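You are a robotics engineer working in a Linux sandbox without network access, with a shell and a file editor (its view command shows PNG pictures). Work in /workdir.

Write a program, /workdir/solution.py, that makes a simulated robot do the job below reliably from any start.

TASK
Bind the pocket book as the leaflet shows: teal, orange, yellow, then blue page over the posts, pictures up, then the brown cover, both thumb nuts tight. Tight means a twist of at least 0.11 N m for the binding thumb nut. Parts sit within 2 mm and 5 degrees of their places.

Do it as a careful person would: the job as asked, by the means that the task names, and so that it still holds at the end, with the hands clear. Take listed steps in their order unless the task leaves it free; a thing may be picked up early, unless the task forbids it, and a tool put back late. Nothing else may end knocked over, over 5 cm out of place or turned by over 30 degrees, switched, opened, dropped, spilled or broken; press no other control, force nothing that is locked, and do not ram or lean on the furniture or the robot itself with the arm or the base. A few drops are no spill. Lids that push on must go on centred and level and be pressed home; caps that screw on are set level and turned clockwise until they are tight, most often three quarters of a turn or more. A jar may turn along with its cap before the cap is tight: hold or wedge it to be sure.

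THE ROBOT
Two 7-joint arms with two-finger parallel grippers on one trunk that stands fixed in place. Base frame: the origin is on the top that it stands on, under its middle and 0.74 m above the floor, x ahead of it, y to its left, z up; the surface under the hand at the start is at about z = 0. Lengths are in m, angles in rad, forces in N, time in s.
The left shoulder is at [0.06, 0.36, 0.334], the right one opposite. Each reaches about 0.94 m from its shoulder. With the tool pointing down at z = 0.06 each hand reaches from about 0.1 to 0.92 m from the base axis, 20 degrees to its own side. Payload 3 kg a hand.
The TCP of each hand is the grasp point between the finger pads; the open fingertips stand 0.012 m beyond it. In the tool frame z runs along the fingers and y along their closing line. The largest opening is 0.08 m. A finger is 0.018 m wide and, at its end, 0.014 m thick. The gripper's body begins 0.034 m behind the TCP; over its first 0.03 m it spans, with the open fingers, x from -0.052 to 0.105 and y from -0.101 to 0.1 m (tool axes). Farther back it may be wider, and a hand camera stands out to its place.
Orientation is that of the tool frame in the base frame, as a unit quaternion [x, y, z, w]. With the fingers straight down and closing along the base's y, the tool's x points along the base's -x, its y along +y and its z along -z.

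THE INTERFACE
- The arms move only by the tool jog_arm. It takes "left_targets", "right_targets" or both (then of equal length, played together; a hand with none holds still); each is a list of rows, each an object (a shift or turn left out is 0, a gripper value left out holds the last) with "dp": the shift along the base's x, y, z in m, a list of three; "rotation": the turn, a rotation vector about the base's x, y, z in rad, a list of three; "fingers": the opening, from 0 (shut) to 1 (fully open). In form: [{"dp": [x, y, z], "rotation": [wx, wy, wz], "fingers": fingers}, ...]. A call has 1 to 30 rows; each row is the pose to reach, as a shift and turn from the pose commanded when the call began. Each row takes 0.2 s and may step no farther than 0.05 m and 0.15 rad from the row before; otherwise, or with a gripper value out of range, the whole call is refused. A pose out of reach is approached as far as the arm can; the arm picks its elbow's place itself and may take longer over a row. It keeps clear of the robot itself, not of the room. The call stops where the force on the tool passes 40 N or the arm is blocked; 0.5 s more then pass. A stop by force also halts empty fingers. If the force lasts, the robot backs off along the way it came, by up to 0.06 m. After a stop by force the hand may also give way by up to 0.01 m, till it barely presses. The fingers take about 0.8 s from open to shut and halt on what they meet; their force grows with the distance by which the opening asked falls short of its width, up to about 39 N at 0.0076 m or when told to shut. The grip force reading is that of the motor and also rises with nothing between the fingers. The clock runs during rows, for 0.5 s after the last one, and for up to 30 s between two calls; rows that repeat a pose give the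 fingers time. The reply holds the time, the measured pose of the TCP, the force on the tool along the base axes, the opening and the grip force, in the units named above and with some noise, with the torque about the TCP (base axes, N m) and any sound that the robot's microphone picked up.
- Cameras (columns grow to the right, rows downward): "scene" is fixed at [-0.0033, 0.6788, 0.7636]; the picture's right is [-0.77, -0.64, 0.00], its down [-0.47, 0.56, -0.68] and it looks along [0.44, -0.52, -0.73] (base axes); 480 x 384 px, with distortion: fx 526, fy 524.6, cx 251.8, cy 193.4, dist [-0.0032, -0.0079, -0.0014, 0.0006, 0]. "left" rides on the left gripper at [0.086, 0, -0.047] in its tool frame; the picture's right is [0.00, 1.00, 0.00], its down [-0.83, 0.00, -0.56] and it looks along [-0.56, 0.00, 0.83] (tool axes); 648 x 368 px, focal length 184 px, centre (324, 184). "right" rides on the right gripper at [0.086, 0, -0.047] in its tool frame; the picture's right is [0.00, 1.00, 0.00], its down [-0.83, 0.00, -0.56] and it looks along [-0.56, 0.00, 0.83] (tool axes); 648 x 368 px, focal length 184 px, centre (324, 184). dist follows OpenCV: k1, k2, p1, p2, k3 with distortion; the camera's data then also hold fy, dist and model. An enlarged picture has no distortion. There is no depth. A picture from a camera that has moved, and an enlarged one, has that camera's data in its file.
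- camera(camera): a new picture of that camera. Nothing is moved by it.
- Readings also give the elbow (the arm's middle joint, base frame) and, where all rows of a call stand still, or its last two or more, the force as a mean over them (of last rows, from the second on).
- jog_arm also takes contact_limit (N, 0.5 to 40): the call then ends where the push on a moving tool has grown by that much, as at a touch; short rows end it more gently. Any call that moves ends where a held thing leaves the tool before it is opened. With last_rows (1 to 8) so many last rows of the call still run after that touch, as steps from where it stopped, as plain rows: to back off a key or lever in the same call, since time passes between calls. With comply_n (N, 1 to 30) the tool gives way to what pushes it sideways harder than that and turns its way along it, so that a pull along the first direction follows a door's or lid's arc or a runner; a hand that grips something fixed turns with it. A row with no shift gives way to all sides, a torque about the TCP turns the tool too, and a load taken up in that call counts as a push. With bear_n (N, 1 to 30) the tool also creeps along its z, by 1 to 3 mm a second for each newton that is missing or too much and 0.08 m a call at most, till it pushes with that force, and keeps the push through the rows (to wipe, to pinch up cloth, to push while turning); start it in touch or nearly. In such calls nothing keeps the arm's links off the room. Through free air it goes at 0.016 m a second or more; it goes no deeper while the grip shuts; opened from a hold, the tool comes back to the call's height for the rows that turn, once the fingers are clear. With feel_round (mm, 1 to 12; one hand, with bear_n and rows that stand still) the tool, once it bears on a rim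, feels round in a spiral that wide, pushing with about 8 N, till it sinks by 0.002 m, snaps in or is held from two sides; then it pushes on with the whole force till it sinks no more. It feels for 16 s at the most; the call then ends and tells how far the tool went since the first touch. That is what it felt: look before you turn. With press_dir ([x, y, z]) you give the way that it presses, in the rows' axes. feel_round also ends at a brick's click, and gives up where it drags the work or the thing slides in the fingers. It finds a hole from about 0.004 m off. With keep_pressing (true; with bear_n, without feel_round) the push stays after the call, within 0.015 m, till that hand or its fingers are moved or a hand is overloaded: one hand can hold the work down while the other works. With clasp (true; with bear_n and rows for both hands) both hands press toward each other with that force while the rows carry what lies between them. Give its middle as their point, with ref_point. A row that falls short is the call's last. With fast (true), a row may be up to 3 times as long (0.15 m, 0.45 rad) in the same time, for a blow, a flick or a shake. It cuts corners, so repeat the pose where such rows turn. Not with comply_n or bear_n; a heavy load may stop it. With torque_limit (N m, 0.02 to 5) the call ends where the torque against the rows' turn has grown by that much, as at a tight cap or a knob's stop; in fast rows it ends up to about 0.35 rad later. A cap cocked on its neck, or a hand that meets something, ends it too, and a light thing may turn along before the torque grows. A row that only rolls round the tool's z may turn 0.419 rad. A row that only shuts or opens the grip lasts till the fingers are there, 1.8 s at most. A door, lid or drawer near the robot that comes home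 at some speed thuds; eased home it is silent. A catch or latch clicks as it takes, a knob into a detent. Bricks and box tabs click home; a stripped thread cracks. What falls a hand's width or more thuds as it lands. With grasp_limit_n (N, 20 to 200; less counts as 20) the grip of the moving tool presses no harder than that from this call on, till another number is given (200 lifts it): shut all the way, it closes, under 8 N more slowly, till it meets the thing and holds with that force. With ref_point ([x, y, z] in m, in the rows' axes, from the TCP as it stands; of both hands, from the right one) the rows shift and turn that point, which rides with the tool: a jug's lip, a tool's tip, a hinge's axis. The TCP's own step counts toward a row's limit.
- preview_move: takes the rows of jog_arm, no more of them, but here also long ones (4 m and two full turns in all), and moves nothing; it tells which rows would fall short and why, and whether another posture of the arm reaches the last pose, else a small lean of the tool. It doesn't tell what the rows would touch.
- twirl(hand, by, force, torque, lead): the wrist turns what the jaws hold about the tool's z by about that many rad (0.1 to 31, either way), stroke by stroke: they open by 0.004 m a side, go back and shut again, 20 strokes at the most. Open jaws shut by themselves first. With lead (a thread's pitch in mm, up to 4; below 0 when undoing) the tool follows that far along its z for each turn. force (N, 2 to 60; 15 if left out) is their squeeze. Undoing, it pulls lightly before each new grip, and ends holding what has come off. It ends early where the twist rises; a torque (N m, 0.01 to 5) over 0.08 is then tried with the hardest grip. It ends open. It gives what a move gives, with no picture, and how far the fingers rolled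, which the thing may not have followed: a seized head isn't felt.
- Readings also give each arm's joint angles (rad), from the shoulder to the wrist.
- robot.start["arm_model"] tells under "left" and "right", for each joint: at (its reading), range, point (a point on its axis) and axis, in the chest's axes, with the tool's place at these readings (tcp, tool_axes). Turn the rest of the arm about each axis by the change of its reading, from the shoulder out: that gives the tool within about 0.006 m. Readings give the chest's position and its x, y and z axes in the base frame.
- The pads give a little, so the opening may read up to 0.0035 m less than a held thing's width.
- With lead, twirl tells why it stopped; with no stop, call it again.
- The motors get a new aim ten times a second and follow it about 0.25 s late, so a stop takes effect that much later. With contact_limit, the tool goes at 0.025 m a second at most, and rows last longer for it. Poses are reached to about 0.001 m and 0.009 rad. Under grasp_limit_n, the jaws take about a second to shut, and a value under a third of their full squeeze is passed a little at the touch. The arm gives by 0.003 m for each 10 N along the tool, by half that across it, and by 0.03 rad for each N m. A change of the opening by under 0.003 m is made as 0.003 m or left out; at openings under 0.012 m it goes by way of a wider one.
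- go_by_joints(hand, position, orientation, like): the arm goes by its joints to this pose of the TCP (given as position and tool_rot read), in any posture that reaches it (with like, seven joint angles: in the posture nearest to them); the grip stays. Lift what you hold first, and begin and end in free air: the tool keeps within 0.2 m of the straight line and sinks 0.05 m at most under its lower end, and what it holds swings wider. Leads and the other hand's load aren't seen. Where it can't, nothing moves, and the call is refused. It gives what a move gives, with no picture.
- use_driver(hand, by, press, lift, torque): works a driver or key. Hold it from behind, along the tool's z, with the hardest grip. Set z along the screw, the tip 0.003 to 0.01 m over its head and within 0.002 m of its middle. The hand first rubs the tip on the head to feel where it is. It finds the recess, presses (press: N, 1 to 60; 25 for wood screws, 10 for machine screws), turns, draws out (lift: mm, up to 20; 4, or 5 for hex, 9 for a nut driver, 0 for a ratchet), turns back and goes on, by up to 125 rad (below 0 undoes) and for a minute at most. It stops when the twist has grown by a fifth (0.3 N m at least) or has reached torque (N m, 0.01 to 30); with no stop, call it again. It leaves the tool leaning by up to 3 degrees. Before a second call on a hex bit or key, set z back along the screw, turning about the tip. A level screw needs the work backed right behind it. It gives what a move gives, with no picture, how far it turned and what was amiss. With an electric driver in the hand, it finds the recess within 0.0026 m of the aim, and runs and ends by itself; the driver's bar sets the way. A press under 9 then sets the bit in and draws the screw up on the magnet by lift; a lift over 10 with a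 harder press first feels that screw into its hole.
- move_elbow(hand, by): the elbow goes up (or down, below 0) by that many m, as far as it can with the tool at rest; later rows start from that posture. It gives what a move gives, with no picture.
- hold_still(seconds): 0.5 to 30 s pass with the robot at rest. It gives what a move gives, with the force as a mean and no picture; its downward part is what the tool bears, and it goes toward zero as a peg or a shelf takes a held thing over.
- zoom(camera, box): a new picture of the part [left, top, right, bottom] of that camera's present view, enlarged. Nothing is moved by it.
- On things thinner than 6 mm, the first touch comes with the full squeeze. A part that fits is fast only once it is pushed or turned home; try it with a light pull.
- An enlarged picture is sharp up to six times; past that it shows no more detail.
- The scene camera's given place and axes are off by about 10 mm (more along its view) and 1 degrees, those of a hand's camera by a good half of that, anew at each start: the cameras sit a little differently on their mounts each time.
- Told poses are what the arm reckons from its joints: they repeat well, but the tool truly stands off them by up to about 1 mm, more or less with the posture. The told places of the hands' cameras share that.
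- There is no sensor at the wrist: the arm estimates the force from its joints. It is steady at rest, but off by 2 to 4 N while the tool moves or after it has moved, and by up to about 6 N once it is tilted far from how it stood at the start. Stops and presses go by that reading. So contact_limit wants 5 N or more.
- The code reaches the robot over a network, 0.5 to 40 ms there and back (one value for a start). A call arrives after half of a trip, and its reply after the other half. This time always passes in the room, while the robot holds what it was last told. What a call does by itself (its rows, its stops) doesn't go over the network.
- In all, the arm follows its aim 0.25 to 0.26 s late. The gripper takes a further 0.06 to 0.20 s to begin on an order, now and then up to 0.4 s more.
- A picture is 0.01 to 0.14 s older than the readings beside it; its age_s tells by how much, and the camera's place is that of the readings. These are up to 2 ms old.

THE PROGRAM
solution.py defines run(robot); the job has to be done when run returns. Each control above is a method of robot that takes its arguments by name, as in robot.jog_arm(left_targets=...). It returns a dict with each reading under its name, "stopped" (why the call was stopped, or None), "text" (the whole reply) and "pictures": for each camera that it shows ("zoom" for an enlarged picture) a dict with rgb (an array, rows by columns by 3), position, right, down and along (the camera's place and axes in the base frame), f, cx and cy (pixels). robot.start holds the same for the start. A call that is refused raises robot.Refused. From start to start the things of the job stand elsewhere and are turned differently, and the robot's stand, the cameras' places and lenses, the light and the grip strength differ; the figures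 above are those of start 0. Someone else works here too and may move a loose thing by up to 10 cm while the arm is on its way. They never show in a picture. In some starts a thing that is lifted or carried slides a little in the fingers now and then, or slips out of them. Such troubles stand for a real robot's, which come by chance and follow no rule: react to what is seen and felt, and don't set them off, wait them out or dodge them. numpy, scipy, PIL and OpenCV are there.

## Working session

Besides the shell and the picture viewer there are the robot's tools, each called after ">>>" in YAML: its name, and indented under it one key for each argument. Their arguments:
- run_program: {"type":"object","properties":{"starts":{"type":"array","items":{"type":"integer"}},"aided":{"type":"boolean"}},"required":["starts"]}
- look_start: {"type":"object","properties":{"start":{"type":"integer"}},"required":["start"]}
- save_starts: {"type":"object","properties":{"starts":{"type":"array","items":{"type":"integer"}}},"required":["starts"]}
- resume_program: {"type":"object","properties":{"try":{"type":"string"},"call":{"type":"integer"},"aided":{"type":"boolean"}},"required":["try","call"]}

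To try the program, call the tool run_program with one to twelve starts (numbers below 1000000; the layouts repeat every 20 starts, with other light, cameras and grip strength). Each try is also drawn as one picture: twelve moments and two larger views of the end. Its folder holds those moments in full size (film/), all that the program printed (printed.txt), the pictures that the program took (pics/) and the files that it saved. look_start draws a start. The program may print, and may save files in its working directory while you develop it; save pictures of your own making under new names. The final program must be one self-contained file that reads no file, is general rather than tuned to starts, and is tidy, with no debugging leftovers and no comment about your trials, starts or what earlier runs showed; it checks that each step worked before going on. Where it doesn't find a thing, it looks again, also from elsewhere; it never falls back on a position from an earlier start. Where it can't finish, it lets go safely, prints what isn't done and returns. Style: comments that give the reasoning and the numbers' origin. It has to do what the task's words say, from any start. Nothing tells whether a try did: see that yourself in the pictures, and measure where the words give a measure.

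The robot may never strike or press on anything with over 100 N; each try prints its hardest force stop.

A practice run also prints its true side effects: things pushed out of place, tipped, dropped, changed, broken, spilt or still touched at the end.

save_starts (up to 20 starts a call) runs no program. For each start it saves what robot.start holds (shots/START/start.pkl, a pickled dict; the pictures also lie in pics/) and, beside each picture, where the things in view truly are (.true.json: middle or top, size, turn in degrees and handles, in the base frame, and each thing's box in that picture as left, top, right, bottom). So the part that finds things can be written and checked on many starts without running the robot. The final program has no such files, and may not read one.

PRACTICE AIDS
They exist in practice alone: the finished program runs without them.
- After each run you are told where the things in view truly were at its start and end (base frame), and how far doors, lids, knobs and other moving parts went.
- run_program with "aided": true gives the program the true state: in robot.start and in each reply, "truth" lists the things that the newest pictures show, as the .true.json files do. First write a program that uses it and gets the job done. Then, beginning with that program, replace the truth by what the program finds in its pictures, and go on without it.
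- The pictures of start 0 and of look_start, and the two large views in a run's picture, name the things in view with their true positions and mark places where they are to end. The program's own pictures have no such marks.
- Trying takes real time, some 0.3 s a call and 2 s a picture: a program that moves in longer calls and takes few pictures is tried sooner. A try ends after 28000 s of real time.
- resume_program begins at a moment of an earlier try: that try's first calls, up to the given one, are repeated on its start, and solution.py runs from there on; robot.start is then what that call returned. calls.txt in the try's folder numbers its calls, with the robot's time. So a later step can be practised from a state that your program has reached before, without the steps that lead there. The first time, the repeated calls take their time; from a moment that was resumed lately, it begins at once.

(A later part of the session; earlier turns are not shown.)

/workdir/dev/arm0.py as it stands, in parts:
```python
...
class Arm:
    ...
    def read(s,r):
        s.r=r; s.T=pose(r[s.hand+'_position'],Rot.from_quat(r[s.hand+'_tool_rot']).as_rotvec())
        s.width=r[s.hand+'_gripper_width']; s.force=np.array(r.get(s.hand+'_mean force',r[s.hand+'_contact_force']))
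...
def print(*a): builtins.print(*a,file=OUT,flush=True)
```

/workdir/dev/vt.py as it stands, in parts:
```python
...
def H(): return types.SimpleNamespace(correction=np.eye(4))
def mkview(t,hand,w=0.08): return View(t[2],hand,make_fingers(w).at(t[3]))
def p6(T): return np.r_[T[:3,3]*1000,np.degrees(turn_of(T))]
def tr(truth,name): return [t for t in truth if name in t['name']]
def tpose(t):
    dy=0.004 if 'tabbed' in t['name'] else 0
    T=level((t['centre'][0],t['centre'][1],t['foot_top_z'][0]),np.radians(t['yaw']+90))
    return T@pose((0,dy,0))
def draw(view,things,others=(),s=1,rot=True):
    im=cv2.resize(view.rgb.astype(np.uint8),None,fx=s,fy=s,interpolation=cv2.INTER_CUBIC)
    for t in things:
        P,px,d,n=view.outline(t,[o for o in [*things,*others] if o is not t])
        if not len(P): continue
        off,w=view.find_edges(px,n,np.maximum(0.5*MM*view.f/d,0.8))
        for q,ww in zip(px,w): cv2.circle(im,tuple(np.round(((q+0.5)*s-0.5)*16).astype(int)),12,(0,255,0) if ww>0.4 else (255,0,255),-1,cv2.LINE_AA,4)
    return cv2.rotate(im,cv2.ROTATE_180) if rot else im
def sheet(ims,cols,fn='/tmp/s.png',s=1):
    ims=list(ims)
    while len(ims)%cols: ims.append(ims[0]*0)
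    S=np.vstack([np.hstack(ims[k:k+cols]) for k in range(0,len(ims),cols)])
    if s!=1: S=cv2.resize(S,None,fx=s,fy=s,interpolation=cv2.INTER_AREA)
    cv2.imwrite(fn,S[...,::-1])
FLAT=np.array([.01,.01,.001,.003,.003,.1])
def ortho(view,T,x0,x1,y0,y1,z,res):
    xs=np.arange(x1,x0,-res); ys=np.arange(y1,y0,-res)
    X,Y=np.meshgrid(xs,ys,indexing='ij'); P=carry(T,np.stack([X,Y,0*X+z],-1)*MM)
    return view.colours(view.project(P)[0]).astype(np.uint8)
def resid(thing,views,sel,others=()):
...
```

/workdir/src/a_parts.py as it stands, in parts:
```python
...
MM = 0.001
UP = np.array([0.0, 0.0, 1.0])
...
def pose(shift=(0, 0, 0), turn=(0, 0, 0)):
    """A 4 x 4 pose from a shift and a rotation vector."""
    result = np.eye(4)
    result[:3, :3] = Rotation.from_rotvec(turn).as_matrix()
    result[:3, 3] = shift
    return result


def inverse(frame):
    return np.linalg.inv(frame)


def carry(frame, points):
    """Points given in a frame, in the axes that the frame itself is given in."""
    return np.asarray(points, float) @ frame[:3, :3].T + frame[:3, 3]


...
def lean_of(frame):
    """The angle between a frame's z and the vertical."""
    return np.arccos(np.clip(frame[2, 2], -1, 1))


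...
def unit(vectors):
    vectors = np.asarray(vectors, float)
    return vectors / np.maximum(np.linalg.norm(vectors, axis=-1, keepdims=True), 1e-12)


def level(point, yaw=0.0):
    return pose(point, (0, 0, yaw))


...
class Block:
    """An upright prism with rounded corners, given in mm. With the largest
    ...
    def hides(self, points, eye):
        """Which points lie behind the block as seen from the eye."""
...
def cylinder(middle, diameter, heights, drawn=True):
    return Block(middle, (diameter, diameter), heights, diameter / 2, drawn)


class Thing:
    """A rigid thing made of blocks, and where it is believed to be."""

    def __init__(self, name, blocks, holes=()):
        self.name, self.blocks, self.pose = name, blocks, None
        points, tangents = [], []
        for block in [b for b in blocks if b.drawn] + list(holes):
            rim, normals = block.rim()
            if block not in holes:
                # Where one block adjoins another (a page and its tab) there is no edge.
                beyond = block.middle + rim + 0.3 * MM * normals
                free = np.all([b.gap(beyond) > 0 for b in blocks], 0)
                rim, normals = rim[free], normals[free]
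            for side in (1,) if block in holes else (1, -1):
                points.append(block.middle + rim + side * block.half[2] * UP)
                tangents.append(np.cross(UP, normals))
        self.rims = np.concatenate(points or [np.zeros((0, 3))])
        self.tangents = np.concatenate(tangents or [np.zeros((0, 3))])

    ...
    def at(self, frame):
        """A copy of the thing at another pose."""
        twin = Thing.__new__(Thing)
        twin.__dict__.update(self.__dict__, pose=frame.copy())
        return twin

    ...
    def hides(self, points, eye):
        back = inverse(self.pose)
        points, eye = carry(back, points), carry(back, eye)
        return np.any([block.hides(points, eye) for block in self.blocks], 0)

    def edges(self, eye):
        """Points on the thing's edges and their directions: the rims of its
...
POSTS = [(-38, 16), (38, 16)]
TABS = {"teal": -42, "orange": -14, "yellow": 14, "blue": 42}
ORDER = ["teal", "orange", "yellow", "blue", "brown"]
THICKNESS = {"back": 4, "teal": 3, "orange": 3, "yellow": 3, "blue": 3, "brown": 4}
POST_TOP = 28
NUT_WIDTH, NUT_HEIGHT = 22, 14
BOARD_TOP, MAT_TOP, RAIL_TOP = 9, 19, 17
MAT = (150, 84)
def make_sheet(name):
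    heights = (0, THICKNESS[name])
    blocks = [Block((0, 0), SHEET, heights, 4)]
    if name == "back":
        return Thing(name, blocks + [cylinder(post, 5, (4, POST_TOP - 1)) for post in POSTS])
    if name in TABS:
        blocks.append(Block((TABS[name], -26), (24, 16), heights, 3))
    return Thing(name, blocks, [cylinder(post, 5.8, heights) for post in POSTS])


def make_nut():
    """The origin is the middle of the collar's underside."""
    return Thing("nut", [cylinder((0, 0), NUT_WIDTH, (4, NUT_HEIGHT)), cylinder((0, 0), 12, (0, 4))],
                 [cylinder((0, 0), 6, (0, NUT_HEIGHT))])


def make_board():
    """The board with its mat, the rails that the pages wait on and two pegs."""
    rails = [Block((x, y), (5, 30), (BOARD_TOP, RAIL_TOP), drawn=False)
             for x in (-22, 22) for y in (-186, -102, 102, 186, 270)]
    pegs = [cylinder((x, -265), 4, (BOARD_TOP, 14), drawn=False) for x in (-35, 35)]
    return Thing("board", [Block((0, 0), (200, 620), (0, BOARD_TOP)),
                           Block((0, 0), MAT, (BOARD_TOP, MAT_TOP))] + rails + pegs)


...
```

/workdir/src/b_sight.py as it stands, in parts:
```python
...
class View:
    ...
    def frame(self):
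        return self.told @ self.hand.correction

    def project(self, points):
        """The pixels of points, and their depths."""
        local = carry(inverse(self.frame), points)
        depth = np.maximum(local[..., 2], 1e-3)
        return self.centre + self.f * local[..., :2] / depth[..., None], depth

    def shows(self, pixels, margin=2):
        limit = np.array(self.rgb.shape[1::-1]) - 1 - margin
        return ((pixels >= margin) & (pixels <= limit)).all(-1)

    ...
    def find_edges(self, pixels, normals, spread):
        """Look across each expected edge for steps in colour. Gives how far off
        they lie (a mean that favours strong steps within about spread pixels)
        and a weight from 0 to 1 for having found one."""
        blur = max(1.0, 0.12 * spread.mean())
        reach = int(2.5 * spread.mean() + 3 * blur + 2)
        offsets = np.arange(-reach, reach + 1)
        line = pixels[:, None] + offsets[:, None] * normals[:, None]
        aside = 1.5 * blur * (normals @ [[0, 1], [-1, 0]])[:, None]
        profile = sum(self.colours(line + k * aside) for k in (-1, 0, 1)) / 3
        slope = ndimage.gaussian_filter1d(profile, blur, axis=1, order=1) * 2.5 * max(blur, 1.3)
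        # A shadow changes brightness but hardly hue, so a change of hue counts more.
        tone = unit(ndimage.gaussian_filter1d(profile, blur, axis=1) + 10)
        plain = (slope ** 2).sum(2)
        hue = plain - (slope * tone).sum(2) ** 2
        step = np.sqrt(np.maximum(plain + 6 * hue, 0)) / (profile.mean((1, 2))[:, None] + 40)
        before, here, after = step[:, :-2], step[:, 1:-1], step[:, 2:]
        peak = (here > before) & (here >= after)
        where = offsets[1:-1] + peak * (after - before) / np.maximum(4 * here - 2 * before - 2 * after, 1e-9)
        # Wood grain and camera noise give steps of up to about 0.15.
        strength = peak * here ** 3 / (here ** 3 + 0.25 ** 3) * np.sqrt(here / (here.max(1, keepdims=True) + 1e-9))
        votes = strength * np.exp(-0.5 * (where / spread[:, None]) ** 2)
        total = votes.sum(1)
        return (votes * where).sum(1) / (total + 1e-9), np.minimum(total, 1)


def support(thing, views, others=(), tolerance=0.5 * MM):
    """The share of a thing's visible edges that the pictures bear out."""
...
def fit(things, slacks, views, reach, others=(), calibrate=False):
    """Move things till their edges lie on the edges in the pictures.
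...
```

View /tmp/s.png

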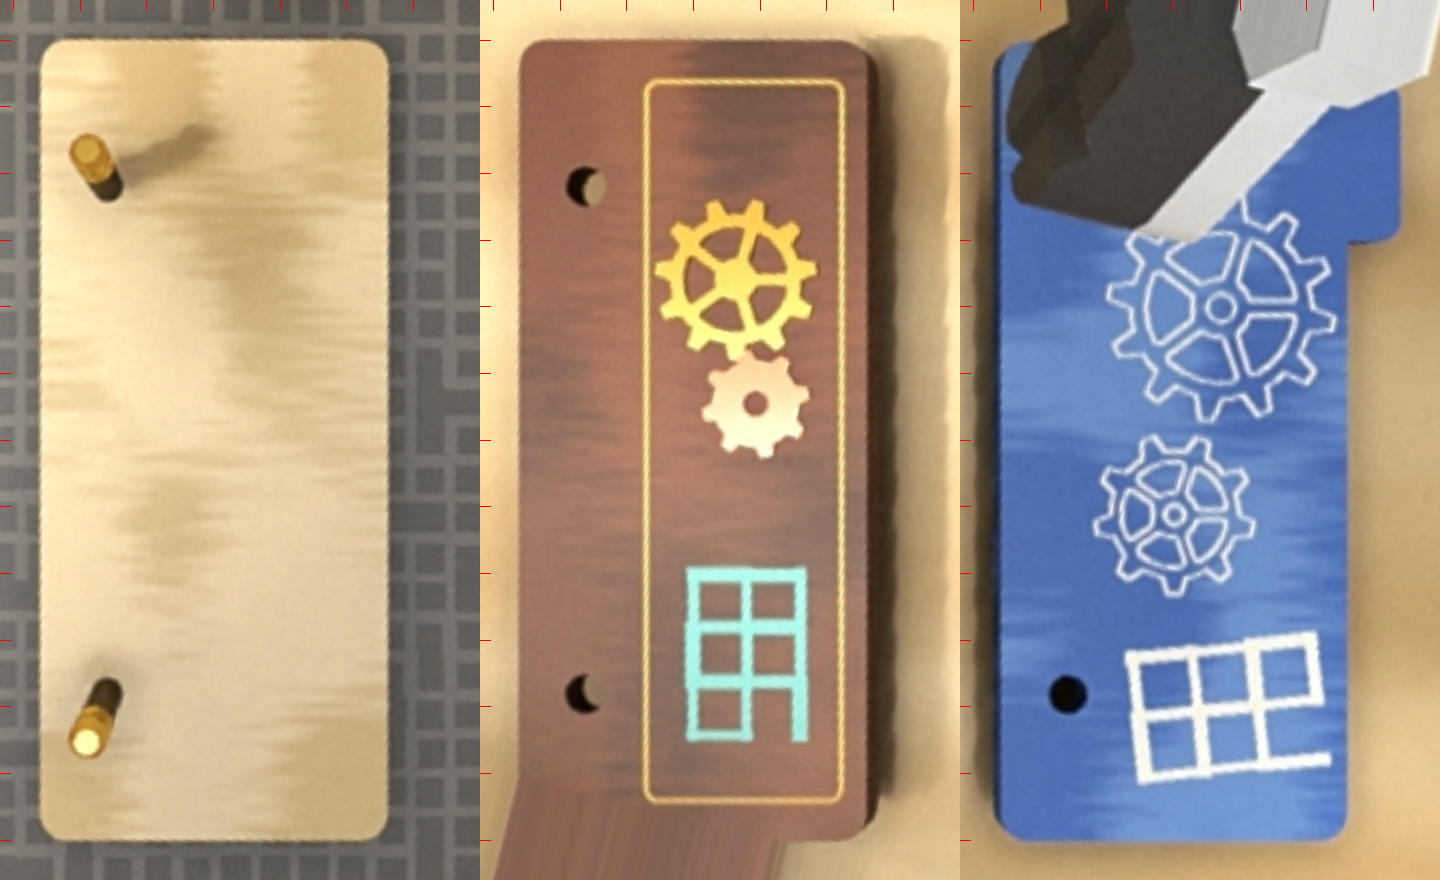

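```bash
cd /workdir; python3 - <<'E'
s=open('src/a_parts.py').read()
s=s.replace('''    if name == "back":
        return Thing(name, blocks + [cylinder(post, 5, (4, POST_TOP - 1)) for post in POSTS])
    if name in TABS:
        blocks.append(Block((TABS[name], -26), (24, 16), heights, 3))
    return Thing(name, blocks, [cylinder(post, 5.8, heights) for post in POSTS])
''','''    if name == "back":
        # The posts end in a chamfer, so their full width stops short of the tip.
        return Thing(name, blocks + [cylinder(post, 4.8, (4, POST_TOP - 1.5)) for post in POSTS])
    marks = [cylinder(post, 5.8, heights) for post in POSTS]
    if name in TABS:
        blocks.append(Block((TABS[name], -26), (24, 16), heights, 3))
    else:
        # Both sides of the gold line that frames the front cover's picture.
        marks += [Block((0, -7.6), (108 + w, 29.3 + w), heights, 2.5) for w in (-1.2, 1.2)]
    return Thing(name, blocks, marks)
''').replace('POST_TOP = 28','POST_TOP = 27.5').replace('holes=()','marks=()').replace('list(holes)','list(marks)').replace('in holes','in marks')
s=s.replace('''Block((0, 0), (200, 620), (0, BOARD_TOP)),
                           Block((0, 0), MAT, (BOARD_TOP, MAT_TOP))]''','''Block((0, 0), (200, 620), (0, BOARD_TOP), drawn=False),
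                           Block((0, 0), MAT, (BOARD_TOP, MAT_TOP - 1))]''')
open('src/a_parts.py','w').write(s)
s=open('src/b_sight.py').read()
s=s.replace('''        step = np.sqrt(np.maximum(plain + 6 * hue, 0)) / (profile.mean((1, 2))[:, None] + 40)
        before, here, after = step[:, :-2], step[:, 1:-1], step[:, 2:]
        peak = (here > before) & (here >= after)
        where = offsets[1:-1] + peak * (after - before) / np.maximum(4 * here - 2 * before - 2 * after, 1e-9)
''','''        step = np.sqrt(np.maximum(plain + 6 * hue, 0))
        before, here, after = step[:, :-2], step[:, 1:-1], step[:, 2:]
        peak = (here > before) & (here >= after)
        where = offsets[1:-1] + peak * (after - before) / np.maximum(4 * here - 2 * before - 2 * after, 1e-9)
        here = here / (smooth[:, 1:-1].mean(2) + 40)
''').replace('''        tone = unit(ndimage.gaussian_filter1d(profile, blur, axis=1) + 10)
''','''        smooth = ndimage.gaussian_filter1d(profile, blur, axis=1)
        tone = unit(smooth + 10)
''')
open('src/b_sight.py','w').write(s)
E
cat > dev/t3.py <<'E'
exec(open('/workdir/dev/vt.py').read())
sx=lambda l:np.sign(l[:,:1])*[1,0,0]; Y=lambda l:0*l+[0,1,0]
def feat(rgb):
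    l=np.log(rgb+8.0); return np.stack([l.mean(-1),l[...,0]-l[...,1],l[...,2]-l[...,1]],-1)
CAL={}
for s in (1,15,17,19,6,7,12,18):
    L=pickle.load(open(f'/workdir/runs/007_start{s}/log.pkl','rb')); h=H(); truth=L[0][4]
    V=[mkview(t,h) for t in L if t[0]=='calL']
    S=[mkview(t,h) for t in L if t[0] in('surveyR','surveyL')]
    board=make_board().at(tpose(tr(truth,'board')[0])); T=[board]+[make_sheet(n).at(tpose(tr(truth,n)[0])) for n in ['back']+ORDER]
    T0=[t.pose.copy() for t in T]
    for reach in (0.010,0.004): fit(T[:2],[FLAT]*2,V,reach,calibrate=True)
    fit(T[:2],[FLAT]*2,V+S,0.002,calibrate=True)
    fit(T[2:],[FLAT]*5,V+S,0.002,T[:2]); CAL[s]=h.correction
    print(s,'z',np.array([p6(inverse(a)@t.pose)[2] for a,t in zip(T0,T)]),'brown',p6(inverse(T0[6])@T[6].pose))
    if s in (1,12): print(resid(T[6],V,[(str(x),lambda l,x=x:abs(abs(l[:,0])-x)<.05,sx) for x in (53.4,54.6)]+[(str(y),lambda l,y=y:abs(l[:,1]-y)<.05,Y) for y in (6.45,7.65,-21.65,-22.85,26,-26)]))
    o=[]
    for t in T+[make_nut().at(level(np.array(n['centre'])-[0,0,.007])) for n in tr(truth,'nut')]:
        v=max(S,key=lambda v:-abs(v.project(t.place)[0][0]-324)); ref=np.median(feat(v.rgb).reshape(-1,3),0)
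        a=(-70,70,30,40,18) if t.name=='board' else (-7,7,-7,7,14) if t.name=='nut' else (-55,55,-22,22,3)
        o.append('%s %s'%(t.name[:3],' '.join('%d'%x for x in 100*(np.median(feat(ortho(v,t.pose,*a,1).astype(float)).reshape(-1,3),0)-ref))))
    print('    ref',ref,' | '.join(o))
pickle.dump(CAL,open('/workdir/dev/cal007.pkl','wb'))
E
python3 dev/t3.py
```

```text
1 z [ 0.21 -0.17 -1.39  0.03 -0.07 -0.3  -0.9 ] brown [ 0.09 -0.29 -0.9   0.06 -0.09 -0.11]
{'53.4': (0.13, 53), '54.6': (-0.17, 55), '6.45': (0.16, 126), '7.65': (-0.23, 130), '-21.65': (-0.18, 166), '-22.85': (0.18, 174), '26': (0.0, 113), '-26': (-0.03, 271)}
    ref [ 4.83  0.33 -0.51] boa -35 -17 27 | bac 23 -10 10 | tea 23 -45 27 | ora 18 10 -27 | yel 19 -19 -26 | blu 40 -49 69 | bro -34 2 19 | nut -26 9 -66 | nut -20 6 -59
15 z [ 0.55  0.29  0.23  0.36 -0.09 -0.14 -0.25] brown [-0.33  0.09 -0.25  0.08 -0.2   0.25]
    ref [ 4.75  0.32 -0.43] boa 1 -18 33 | bac 55 -20 18 | tea 29 -43 30 | ora -11 29 -36 | yel 25 -24 -7 | blu 22 -48 69 | bro -36 6 17 | nut -24 5 -59 | nut -35 8 -62
17 z [ 0.5   0.04 -0.91 -0.18 -0.42 -0.14 -0.42] brown [ 0.69 -0.3  -0.42  0.15 -0.11 -0.41]
    ref [ 4.81  0.34 -0.45] boa -35 -16 28 | bac 23 -10 10 | tea 27 -45 27 | ora 4 23 -29 | yel 24 -18 -24 | blu 30 -49 68 | bro -29 2 19 | nut -21 5 -57 | nut -11 0 -36
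19 z [ 0.18 -0.15 -0.82 -0.41  0.15 -0.54 -0.36] brown [-0.02  0.17 -0.36  0.1  -0.06 -0.03]
    ref [ 4.77  0.3  -0.37] boa -29 -18 28 | bac 26 -14 10 | tea 26 -45 27 | ora 9 24 -31 | yel 18 -21 -25 | blu 31 -48 67 | bro -33 4 17 | nut -65 15 -66 | nut -22 6 -58
6 z [ 0.88  0.59 -0.23  0.46 -1.26  0.47 -0.19] brown [ 0.68 -0.58 -0.19 -0.2   0.01 -0.15]
    ref [ 4.77  0.25 -0.37] boa -23 -20 32 | bac 27 -12 12 | tea 27 -47 30 | ora -8 29 -41 | yel 28 -21 -14 | blu 3 -49 68 | bro -44 7 17 | nut -32 6 -56 | nut -24 7 -61
7 z [ 0.95  0.76 -0.31  0.13  0.01  0.3   0.13] brown [ 0.56 -0.19  0.13  0.13 -0.1  -0.19]
    ref [ 4.8   0.25 -0.37] boa -34 -17 27 | bac 21 -9 10 | tea 19 -45 26 | ora 22 20 -19 | yel 17 -10 -36 | blu 5 -44 62 | bro -37 1 19 | nut 7 -1 -45 | nut -8 1 -49
12 z [0.92 0.64 0.26 0.75 0.39 0.4  0.28] brown [-0.1   0.56  0.28  0.24  0.05  0.02]
{'53.4': (0.07, 52), '54.6': (-0.19, 56), '6.45': (0.11, 97), '7.65': (-0.1, 99), '-21.65': (-0.09, 134), '-22.85': (0.14, 152), '26': (0.11, 74), '-26': (-0.02, 295)}
    ref [ 4.89  0.24 -0.38] boa -7 -19 32 | bac 41 -13 15 | tea 31 -44 32 | ora -6 27 -32 | yel 26 -22 -6 | blu 11 -48 67 | bro -31 4 18 | nut -21 2 -51 | nut -22 6 -59
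18 z [ 0.66  0.6  -1.3   0.09  0.38  0.49 -0.46] brown [ 0.64  0.33 -0.46 -0.1  -0.04 -0.68]
    ref [ 4.75  0.26 -0.34] boa -24 -18 29 | bac 29 -12 11 | tea 21 -44 26 | ora 18 21 -24 | yel 15 -10 -33 | blu 37 -47 66 | bro -30 1 19 | nut -14 2 -48 | nut -31 8 -57
```

```bash
cd /workdir; sed -i 's/for w in (-1.2, 1.2)/for w in (-0.9, 0.9)/' src/a_parts.py; cat > src/c_search.py <<'E'


# ---------------------------------------------------------------- searching

# Hues as log(red / green) and log(blue / green), less those of the table's
# wood in the same camera. That takes out the light and the camera's cast.
HUES = {"table": (0, 0), "plywood": (-0.09, 0.03), "back": (-0.12, 0.12), "board": (-0.18, 0.29),
        "teal": (-0.45, 0.28), "orange": (0.23, -0.30), "yellow": (-0.18, -0.22),
        "blue": (-0.48, 0.68), "brown": (0.04, 0.18), "nut": (0.04, -0.55)}


def tones(rgb):
    """Brightness and the two hue values, all logarithmic."""
    logs = np.log(rgb + 8)
    return np.stack([logs.mean(-1), logs[..., 0] - logs[..., 1], logs[..., 2] - logs[..., 1]], -1)


def likeness(hues, name):
    """From 0 to 1: how much more the hues look like this thing's than like any other's."""
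    odds = {key: np.exp(-((hues - hue) ** 2).sum(-1) / (2 * 0.1 ** 2)) + 1e-30 for key, hue in HUES.items()}
    return odds[name] / sum(odds.values())


class Chart:
    """What some views show of a plane, drawn to scale: its hues and its edges."""

    def __init__(self, views, plane, size, cell=2 * MM):
        self.plane, self.cell = plane, cell
        self.axes = [np.arange(-side / 2, side / 2, cell) for side in size]
        x, y = np.meshgrid(*self.axes, indexing="ij")
        points = carry(plane, np.stack([x, y, 0 * x], -1))
        self.hues = np.zeros((*x.shape, 2), np.float32)
        self.edges = np.zeros(x.shape, np.complex64)
        best = np.zeros(x.shape)
        for view in views:
            eye = view.frame[:3, 3]
            pixels, depth = view.project(points)
            seen = view.shows(pixels)
            if not seen.any():
                continue
            seen[seen] = ~view.fingers.hides(points[seen], eye)
            soft = cv2.GaussianBlur(view.rgb, (0, 0), max(0.5, 0.35 * cell * view.f / np.median(depth)))
            tone = tones(cv2.remap(soft, pixels.astype(np.float32), None, cv2.INTER_LINEAR,
                                   borderMode=cv2.BORDER_REPLICATE))
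            # Squaring doubles the slope's angle, so that an edge's two sides count alike.
            slope = np.gradient(tone * (1, 2.5, 2.5), axis=0) + 1j * np.gradient(tone * (1, 2.5, 2.5), axis=1)
            doubled = (slope ** 2).sum(-1)
            # Each cell is taken from the view that sees it best.
            detail = ndimage.binary_erosion(seen) * view.f / np.linalg.norm(points - eye, axis=-1) ** 2
            better = detail > best
            best[better] = detail[better]
            self.hues[better] = (tone[..., 1:] - view.hand.wood)[better]
            self.edges[better] = (doubled / (np.abs(doubled) + 0.1 ** 2))[better]

    def search(self, name, shape, count):
        """The best places for a block's outline filled with the named hue: a list
        of scores (0 to 2) and poses in the plane. Half turns aren't told apart."""
        like = likeness(self.hues, name).astype(np.float32)
        radius = int(np.hypot(*shape.half[:2]) / self.cell) + 4
        steps = np.arange(-radius, radius + 1) * self.cell
        grid = np.stack([*np.meshgrid(steps, steps, indexing="ij"), np.zeros((len(steps),) * 2)], -1)
        pillar = Block((0, 0), 2 * shape.half[:2] / MM, (-500, 500), shape.radius / MM)
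        yaws = [0.0] if shape.round else np.radians(np.arange(-90, 90, 5))

        def match(field, kernel):
            return cv2.filter2D(np.ascontiguousarray(field), -1, kernel.astype(np.float32),
                                borderType=cv2.BORDER_CONSTANT)

        scores = []
        for yaw in yaws:
            gap = pillar.gap(carry(level((0, 0, 0), -yaw), grid)) / self.cell
            band = np.exp(-0.5 * (gap / 0.8) ** 2)
            slope = np.gradient(gap, axis=0) + 1j * np.gradient(gap, axis=1)
            rim = band / band.sum() * slope ** 2
            inside, around = gap < -0.5, (gap > 1) & (gap < 3.5)
            scores.append(match(self.edges.real, rim.real) + match(self.edges.imag, rim.imag)
                          + match(like, inside / inside.sum() - 0.5 * around / around.sum()))
        score, which = np.max(scores, 0), np.argmax(scores, 0)
        found = []
        for _ in range(count):
            i, j = np.unravel_index(score.argmax(), score.shape)
            found.append((score[i, j], self.plane @ level((self.axes[0][i], self.axes[1][j], 0), yaws[which[i, j]])))
            near = int(15 * MM / self.cell)
            score[max(i - near, 0):i + near + 1, max(j - near, 0):j + near + 1] = -1
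        return found
E
cat >> dev/vt.py <<'E'
def wood_of(views): return np.median(np.concatenate([tones(v.rgb)[::4,::4,1:].reshape(-1,2) for v in views]),0)
E
cat > dev/t4.py <<'E'
exec(open('/workdir/dev/vt.py').read())
for s in (1,15,17,19,6,7,12,18):
    L=pickle.load(open(f'/workdir/runs/007_start{s}/log.pkl','rb')); h=H(); truth=L[0][4]
    S=[mkview(t,h) for t in L if t[0] in('surveyR','surveyL')]; h.wood=wood_of(S)
    t0=time.time(); C=Chart(S,level((0.35,0.1,0.02)),(0.6,1.2)); o=[]
    for n in ['board','back']+ORDER:
        th=make_board() if n=='board' else make_sheet(n)
        F=C.search(n,th.blocks[n=='board'],2); T=tpose(tr(truth,n)[0])
        o.append('%s %.2f/%.2f %d'%(n[:3],F[0][0],F[1][0],np.hypot(*(F[0][1]-T)[:2,3])*1000))
    print(s,' | '.join(o),'%.1fs'%(time.time()-t0))
    hr=H(); N=[mkview(t,hr) for t in L if t[0]=='surveyN']; hr.wood=wood_of(N)
    for VV in (S,N):
        C=Chart(VV,level((0.35,0.0,0.016)),(0.6,1.0),0.0015)
        pg=[make_sheet(n).at(tpose(tr(truth,n)[0])) for n in ['back']+ORDER]
        F=[f for f in C.search('nut',make_nut().blocks[0],60) if min(p.gap(f[1][:3,3][None])[0] for p in pg)>0.012][:4]
        print('     nuts',' '.join('%.2f(%d)'%(f[0],min(np.hypot(*(f[1][:2,3]-n['centre'][:2]))*1000 for n in tr(truth,'nut'))) for f in F))
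E
python3 dev/t4.py
```

```text
1 boa 1.17/0.80 2 | bac 1.11/0.85 4 | tea 1.71/1.16 2 | ora 1.47/0.98 3 | yel 1.52/1.14 3 | blu 1.75/1.20 2 | bro 1.15/0.84 2 9.4s
     nuts 1.65(2) 1.46(1) 0.31(359) 0.30(175)
     nuts 1.81(4) 1.52(2) 0.27(143) 0.27(160)
15 boa 1.12/0.79 12 | bac 1.00/0.82 12 | tea 1.60/1.13 12 | ora 1.72/1.19 12 | yel 0.92/0.79 12 | blu 1.68/1.16 12 | bro 1.10/0.75 12 11.1s
     nuts 1.65(15) 1.58(8) 0.31(476) 0.31(474)
     nuts 1.76(2) 1.70(5) 0.32(293) 0.32(207)
17 boa 1.16/0.82 11 | bac 1.14/0.86 11 | tea 1.73/1.16 12 | ora 1.74/1.20 9 | yel 1.53/1.11 12 | blu 1.74/1.18 9 | bro 1.16/0.87 9 10.8s
     nuts 1.62(11) 1.05(4) 0.33(193) 0.30(232)
     nuts 1.63(7) 1.08(8) 0.30(261) 0.30(132)
19 boa 1.18/0.81 5 | bac 1.11/0.87 5 | tea 1.62/1.11 8 | ora 1.75/1.19 5 | yel 1.43/1.11 11 | blu 1.71/1.16 5 | bro 1.10/0.78 6 11.3s
     nuts 1.71(6) 1.68(9) 0.32(184) 0.31(184)
     nuts 1.72(7) 1.40(5) 0.29(52) 0.27(89)
6 boa 1.01/0.72 9 | bac 0.92/0.78 12 | tea 1.62/1.14 8 | ora 1.56/1.14 16 | yel 1.30/0.87 8 | blu 1.58/1.15 13 | bro 1.15/0.73 9 11.4s
     nuts 1.63(14) 1.56(24) 0.98(7) 0.38(401)
     nuts 1.71(13) 1.70(14) 0.44(324) 0.32(305)
7 boa 1.11/0.83 8 | bac 1.13/0.85 6 | tea 1.66/1.10 7 | ora 1.57/1.05 8 | yel 1.31/0.86 9 | blu 1.67/1.15 8 | bro 1.11/0.90 7 10.3s
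     nuts 1.74(7) 1.30(9) 0.34(171) 0.24(151)
     nuts 0.79(11) 0.75(22) 0.50(4) 0.26(164)
12 boa 1.17/0.85 3 | bac 1.17/0.87 3 | tea 1.56/0.99 2 | ora 1.76/1.18 7 | yel 0.93/0.83 3 | blu 1.73/1.16 5 | bro 1.12/0.88 3 11.0s
     nuts 1.72(6) 1.61(5) 0.34(189) 0.31(259)
     nuts 1.81(5) 1.60(8) 0.35(55) 0.33(184)
18 boa 1.13/0.78 4 | bac 1.05/0.81 4 | tea 1.65/1.10 0 | ora 1.66/1.14 7 | yel 1.37/0.95 0 | blu 1.68/1.17 6 | bro 1.09/0.77 2 10.7s
     nuts 1.73(11) 0.90(8) 0.33(214) 0.30(421)
     nuts 1.00(4) 0.24(134) 0.23(119) 0.22(112)
```

```bash
cd /workdir
cat > dev/t5.py <<'E'
exec(open('/workdir/dev/vt.py').read())
ims=[]; rad=lambda l:unit(l*[1,1,0]); Z=lambda l:0*l+UP; R=lambda l:np.hypot(l[:,0],l[:,1])
for s in (1,15,17,19,6,7):
    L=pickle.load(open(f'/workdir/runs/007_start{s}/log.pkl','rb')); h=H(); truth=L[0][4]
    h.wood=wood_of([mkview(t,h) for t in L if t[0]=='surveyN'])
    VV=[mkview(t,h) for t in L if t[0] in('nutTop','nutSide')]
    for k in range(0,len(VV),2):
        t0=time.time(); V=VV[k:k+2]; n=min(tr(truth,'nut'),key=lambda n:np.linalg.norm(V[0].project(np.array(n['centre']))[0]-V[0].centre))
        # crude per-view re-centring stands in for calibration
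        h.correction=np.eye(4); c=np.array(n['centre'])
        for v in V:
            sc,P=Chart([v],level(c),(0.06,0.06),0.001).search('nut',make_nut().blocks[0],1)[0]
            v.told[:3,3]+=c-P[:3,3]
        res=[]
        for lean,m in ((0,1),(0.8,8),(1.57,8),(3.14,1)):
            for a in np.arange(m)*2*np.pi/m:
                nut=make_nut().at(level(c,a)@pose(turn=(0,lean,0))@pose((0,0,-0.008)))
                fit([nut],[np.array([.005,.005,.005,.4,.4,.01])],V[1:],0.003)
                res.append((support(nut,V[1:]),lean,nut))
        res.sort(key=lambda r:-r[0]); nut=res[0][2]
        print(s,'true tilt',n['tilt'],' '.join('%.2f:%d'%(r[0],np.degrees(lean_of(r[2].pose))) for r in res[:8]),'%.1fs'%(time.time()-t0))
        ims.append(draw(V[1],[nut])[64:304,204:444])
sheet([cv2.resize(i,None,fx=1.3,fy=1.3) for i in ims],6)
E
python3 dev/t5.py
```

```text
1 true tilt 51 0.79:51 0.79:51 0.78:51 0.57:66 0.55:23 0.55:34 0.54:32 0.54:154 0.9s
1 true tilt 0 0.80:0 0.57:179 0.52:31 0.52:32 0.52:32 0.46:53 0.44:66 0.44:30 1.0s
15 true tilt 0 0.00:0 0.00:45 0.00:45 0.00:45 0.00:45 0.00:45 0.00:45 0.00:45 0.2sTraceback (most recent call last):
  File "/workdir/dev/t5.py", line 18, in <module>
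    fit([nut],[np.array([.005,.005,.005,.4,.4,.01])],V[1:],0.003)
    ~~~^^^^^^^^^^^^^^^^^^^^^^^^^^^^^^^^^^^^^^^^^^^^^^^^^^^^^^^^^^
  File "/workdir/src/b_sight.py", line 96, in fit
    hand = views[0].hand
           ~~~~~^^^
IndexError: list index out of range
```

View /tmp/s.png

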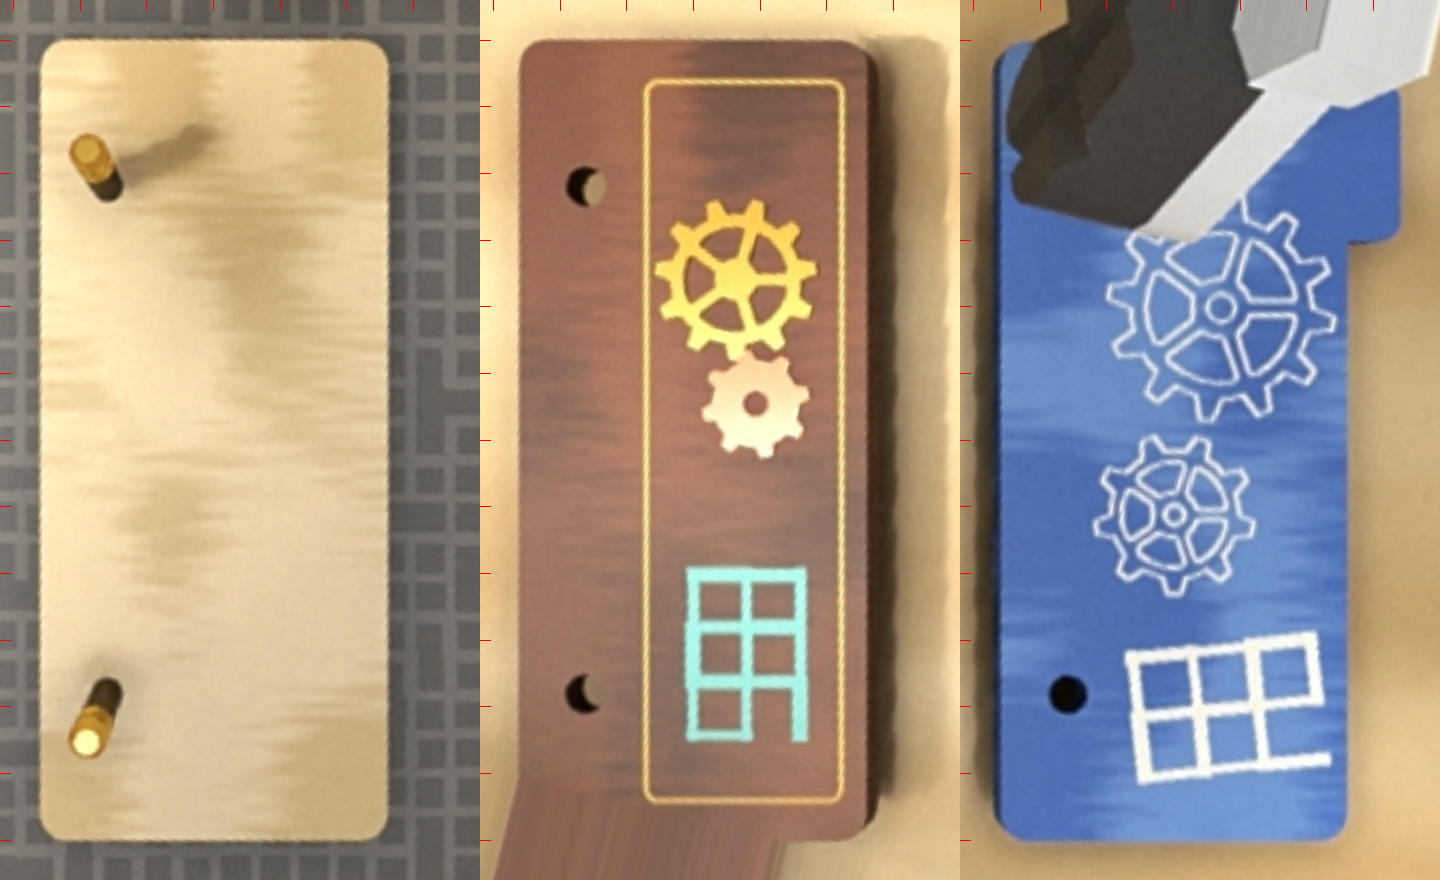

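```bash
cd /workdir; python3 - <<'E'
s=open('dev/t5.py').read()
s=s.replace("if t[0] in('nutTop','nutSide')]","if t[0] in('nutSide',)]").replace("range(0,len(VV),2)","range(len(VV))").replace("V=VV[k:k+2]","V=[VV[k],VV[k]]").replace("for v in V:","for v in V[:1]:")
s=s.replace("        ims.append(","        if n['tilt'] in(0,90): print('     ',resid(nut,V[1:],[('top',lambda l:(R(l)>10)&(l[:,2]>13.99),rad),('bore',lambda l:(R(l)<4),rad),('side',lambda l:(R(l)>10)&(l[:,2]<13.9)&(l[:,2]>4.1),rad),('bot',lambda l:(R(l)>10)&(l[:,2]<4.01),Z),('col',lambda l:(abs(R(l)-6)<1),rad),('colz',lambda l:(abs(R(l)-6)<1)&(l[:,2]<.01),Z)]))\n        ims.append(")
open('dev/t5.py','w').write(s)
E
python3 dev/t5.py
```

```text
1 true tilt 51 0.79:51 0.79:51 0.78:51 0.57:66 0.55:23 0.55:34 0.54:32 0.54:154 0.9s
1 true tilt 0 0.80:0 0.57:179 0.52:31 0.52:32 0.52:32 0.46:53 0.44:66 0.44:30 0.8s
      {'top': (-0.01, 40), 'bore': (0.08, 16), 'side': (-0.09, 20), 'bot': (0.01, 2)}
15 true tilt 20 0.84:19 0.83:20 0.83:20 0.61:79 0.61:98 0.60:45 0.58:54 0.57:33 0.8s
17 true tilt 0 0.84:0 0.62:22 0.62:179 0.59:32 0.58:32 0.50:51 0.50:73 0.48:110 0.9s
      {'top': (0.0, 40), 'bore': (0.09, 16), 'side': (-0.02, 20), 'bot': (0.42, 4)}
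17 true tilt 90 0.82:89 0.66:88 0.61:37 0.60:36 0.52:37 0.52:23 0.51:32 0.51:55 0.9s
      {'top': (-0.06, 20), 'side': (-0.09, 20), 'bot': (0.07, 27), 'col': (0.2, 27), 'colz': (0.11, 14)}
19 true tilt 39 0.86:39 0.86:39 0.61:155 0.60:31 0.59:24 0.58:29 0.58:25 0.58:29 0.9s
19 true tilt 0 0.86:1 0.62:178 0.62:28 0.60:29 0.52:56 0.52:56 0.51:80 0.50:33 0.9s
      {'top': (-0.01, 40), 'bore': (0.07, 16), 'side': (-0.11, 20)}
6 true tilt 0 0.86:0 0.63:179 0.63:32 0.62:33 0.61:30 0.54:61 0.52:22 0.50:117 0.8s
      {'top': (-0.03, 40), 'bore': (0.04, 16), 'side': (-0.04, 20), 'bot': (0.17, 5)}
6 true tilt 0 0.81:1 0.59:178 0.58:33 0.57:32 0.57:33 0.51:54 0.50:53 0.50:107 0.8s
      {'top': (-0.01, 40), 'bore': (0.02, 16), 'side': (-0.04, 20), 'bot': (0.29, 4)}
7 true tilt 0 0.84:1 0.65:27 0.65:27 0.65:28 0.61:178 0.57:31 0.49:30 0.46:29 1.1s
      {'top': (0.02, 40), 'bore': (0.12, 16), 'side': (-0.05, 20), 'bot': (0.01, 2)}
7 true tilt 0 0.84:1 0.61:177 0.59:31 0.59:31 0.57:31 0.49:52 0.48:70 0.46:63 0.8s
      {'top': (0.01, 40), 'bore': (0.13, 16), 'side': (-0.03, 20), 'bot': (0.16, 3)}
```

View /tmp/s.png

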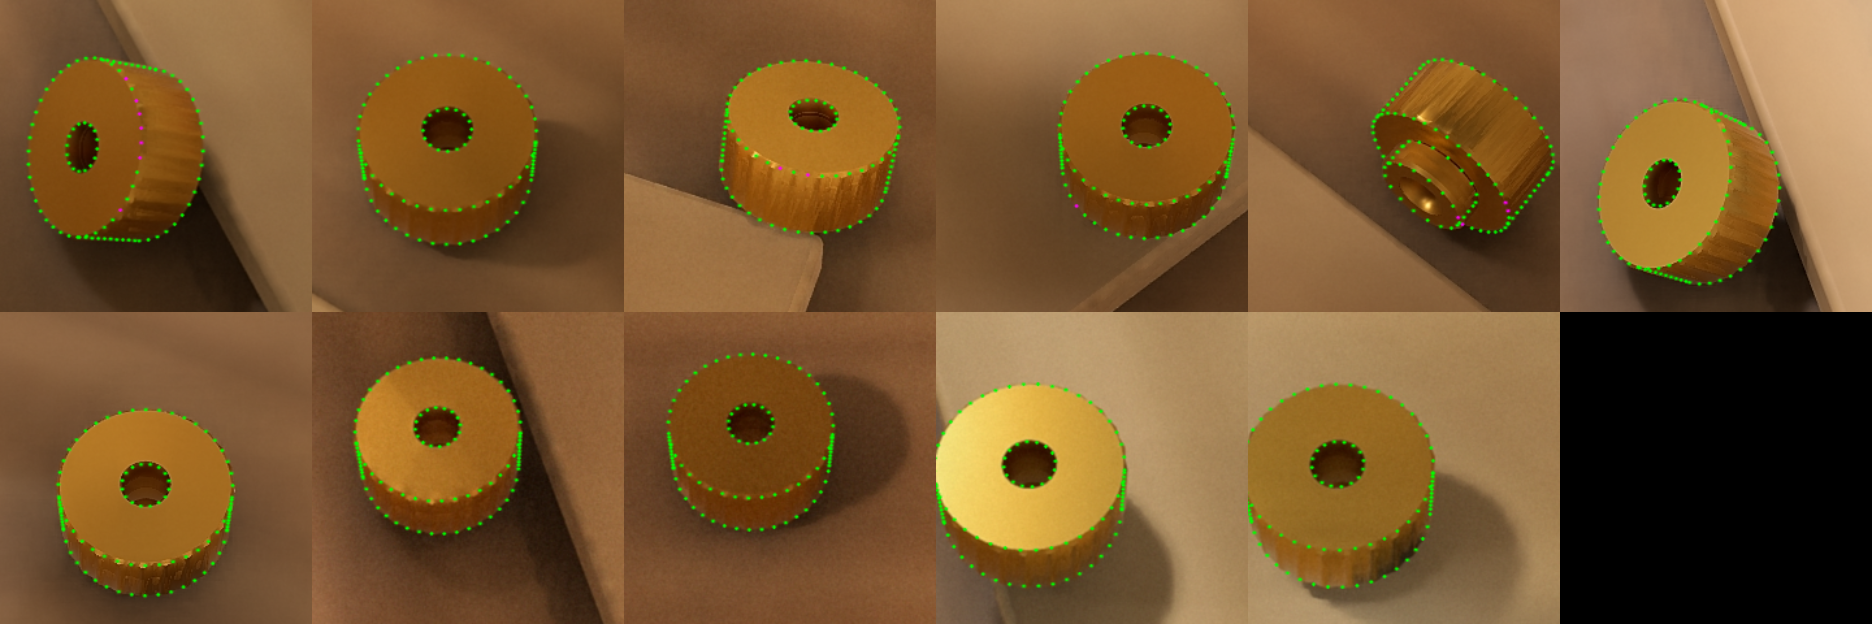

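```bash
cd /workdir
sed -n 1,80p dev/coll.py | cut -c1-260; python3 - <<'E'
import pickle
s=pickle.load(open('/workdir/shots/0/start.pkl','rb')); print(s.keys()); print({k:v for k,v in s['pictures']['left'].items() if k!='rgb'}); print(s['arm_model']['right'] if 'arm_model' in s else '')
E
```

```text
import numpy as np, pickle
from scipy.spatial.transform import Rotation as Rot
from scipy.spatial.distance import cdist
def Rz(a): c,s=np.cos(a),np.sin(a); return np.array([[c,-s,0],[s,c,0],[0,0,1.]])
def Ry(a): c,s=np.cos(a),np.sin(a); return np.array([[c,0,s],[0,1,0],[-s,0,c]])
def Rx(a): c,s=np.cos(a),np.sin(a); return np.array([[1,0,0],[0,c,-s],[0,s,c]])
def tool(yaw,tilt,side=0): return Rz(yaw)@Ry(tilt)@Rx(side)@Ry(np.pi)
def rod(a,t):
    K=np.array([[0,-a[2],a[1]],[a[2],0,-a[0]],[-a[1],a[0],0]]); return np.eye(3)+np.sin(t)*K+(1-np.cos(t))*K@K
d=pickle.load(open('/workdir/shots/0/start.pkl','rb'))
class Kin:
    def __init__(s,h):
        m=d['arm_model'][h]; chest=np.array(d['chest position']); s.h=h
        s.at=np.array(m['at']); s.rng=np.array(m['range']); s.pt=np.array(m['point'])+chest; s.ax=np.array(m['axis']); s.ax/=np.linalg.norm(s.ax,axis=1)[:,None]
        s.tcp=np.array(m['tcp'])+chest; s.R0=np.array(m['tool_axes']).T
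    def fk(s,q):
        R=np.eye(3); t=np.zeros(3); A=[];P=[]
        for i in range(7):
            a=R@s.ax[i]; p=R@s.pt[i]+t; A.append(a);P.append(p)
            Ri=rod(a,q[i]-s.at[i]); R=Ri@R; t=Ri@(t-p)+p
        return R@s.tcp+t, R@s.R0, np.array(A), np.array(P)
    def ik(s,p,R,q=None,it=25):
        if q is None:
            q=np.array([0,0.3,0,2.4,0,0.8,0.]); sg=1 if s.h=='right' else -1
            az=np.arctan2(p[1]-s.pt[0,1],p[0]-s.pt[0,0]); q[0]=sg*az
            yaw=np.arctan2(-R[0,1],R[1,1]); q7=sg*(az-yaw); q[6]=(q7+0.785+np.pi)%(2*np.pi)-np.pi-0.785
            rad=np.array([np.cos(az),np.sin(az),0]); q[5]=0.35-R[:,2]@rad
        q=q.copy()
        for k in range(it):
            pp,RR,A,P=s.fk(q); E=R@RR.T
            e=np.r_[p-pp,0.5*np.array([E[2,1]-E[1,2],E[0,2]-E[2,0],E[1,0]-E[0,1]]),-q[2]*0.3]
            if np.abs(e).max()<2e-4: break
            J=np.r_[np.cross(A,pp-P).T,A.T,0.3*np.eye(7)[2:3]]
            dq=J.T@np.linalg.solve(J@J.T+1e-4*np.eye(7),e); q+=dq*min(1,0.5/np.abs(dq).max())
        return q,np.abs(e[:6]).max()
H=[]
for y in np.linspace(-0.084,0.084,9):
    H+=[(0,y,-0.053,0.021),(0.009,y,-0.078,0.022),(-0.009,y,-0.078,0.022)]
H+=[(-0.035,0,-0.062,0.019),(-0.035,0,-0.075,0.019),(0.09,0,-0.052,0.02),(0.065,0,-0.07,0.01),(0.045,0,-0.083,0.01)]
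H+=[(0,0,z,0.047) for z in (-0.125,-0.15,-0.18,-0.21)]+[(0,0,-0.235,0.052)]
H+=[(-0.045,0.045,-0.125,0.027),(-0.045,-0.045,-0.125,0.027),(0,0.07,-0.11,0.02),(0,-0.07,-0.11,0.02)]
H+=[(0,y,z,0.012) for y in(-0.022,0.022) for z in (-0.03,-0.012)]
H=np.array(H)
def spheres(k,q):
    p,R,A,P=k.fk(q)
    S=[np.c_[p+H[:,:3]@R.T,H[:,3]]]
    w=P[5]; j7=p-0.207*R[:,2]; e=P[3]; a6=A[5]; f=A[4]*np.sign(A[4]@(w-e))
    L=[(w,0.056),((w+j7)/2,0.056),(w+0.075*a6,0.056),(w-0.075*a6,0.056),(w-0.09*f+0.075*a6,0.045),(w-0.09*f-0.075*a6,0.045)]
    L+=[(w-t*f,0.065) for t in (0.17,0.24,0.31,0.38)]+[(e,0.1),(P[0],0.11),((P[0]+e)/2,0.08)]+[(P[0]-[0,0,z],0.085) for z in (0.12,0.2,0.28)]
    S.append(np.array([np.r_[c,r] for c,r in L]))
    return np.vstack(S)
def gap(a,b): return (cdist(a[:,:3],b[:,:3])-a[:,3:]-b[:,3]).min()
def room(S,xb):
    M=S[:-3]; n=len(H)
    table=(M[:n-4,2]-M[:n-4,3]).min()-0.012
    mast=(np.hypot(M[:,0],M[:,1])-0.025-M[:,3]).min()
    a=np.array([xb+0.187,0]); b=np.array([xb+0.345,0.265]); X=M[:,[0,2]]; t=np.clip((X-a)@(b-a)/((b-a)@(b-a)),0,1)
    leaf=(np.linalg.norm(X-a-t[:,None]*(b-a),axis=1)-M[:,3]).min()
    own=gap(S[:n+6],S[-5:])
    return table,mast,leaf,own
K={h:Kin(h) for h in('left','right')}
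def limit(k,q): return min(np.minimum(q-k.rng[:,0],k.rng[:,1]-q).min(),(1.3-abs(q[4]))*0.4)
dict_keys(['stopped', 'text', 'clock', 'left_position', 'left_tool_rot', 'left_contact_force', 'left_torque', 'left_gripper_width', 'left_grasp_force', 'left_joint angles', 'left_elbow', 'right_position', 'right_tool_rot', 'right_contact_force', 'right_torque', 'right_gripper_width', 'right_grasp_force', 'right_joint angles', 'right_elbow', 'chest position', 'chest axes', 'pictures', 'arm_model'])
{'position': array([0.4828, 0.3126, 0.362 ]), 'right': array([0.0019, 1.    , 0.0013]), 'down': array([ 0.8265, -0.0023,  0.5629]), 'along': array([ 0.5629,  0.    , -0.8265]), 'f': 183.7, 'cx': 324.0, 'cy': 184.0, 'age_s': 0.019}
{'at': [0.23963, -0.02723, 0.07837, 2.0663, 0.00279, 1.10252, 0.3166], 'range': [[-2.86234, 2.86234], [-1.72788, 1.72788], [-2.86234, 2.86234], [0.10472, 3.03687], [-2.86234, 2.86234], [-0.57596, 3.12414], [-3.64774, 2.07694]], 'point': [[0.06, -0.36, 0.0], [0.06, -0.36, 0.0], [0.0517, -0.362, 0.3159], [0.13, -0.3362, 0.3182], [0.4909, -0.2177, 0.2184], [0.4909, -0.2177, 0.2184], [0.5745, -0.1902, 0.1114]], 'axis': [[0.0, 0.0, 1.0], [-0.2373, 0.9714, 0.0], [-0.0264, -0.0064, 0.9996], [-0.3126, 0.9499, -0.0021], [0.8479, 0.2781, -0.4515], [-0.3114, 0.9503, 0.0004], [-0.0002, 0.0003, -1.0]], 'slides': [False, False, False, False, False, False, False], 'tcp': [0.5745, -0.1902, 0.0114], 'tool_axes': [[-1.0, -0.0001, 0.0002], [-0.0001, 1.0, 0.0003], [-0.0002, 0.0003, -1.0]]}
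```

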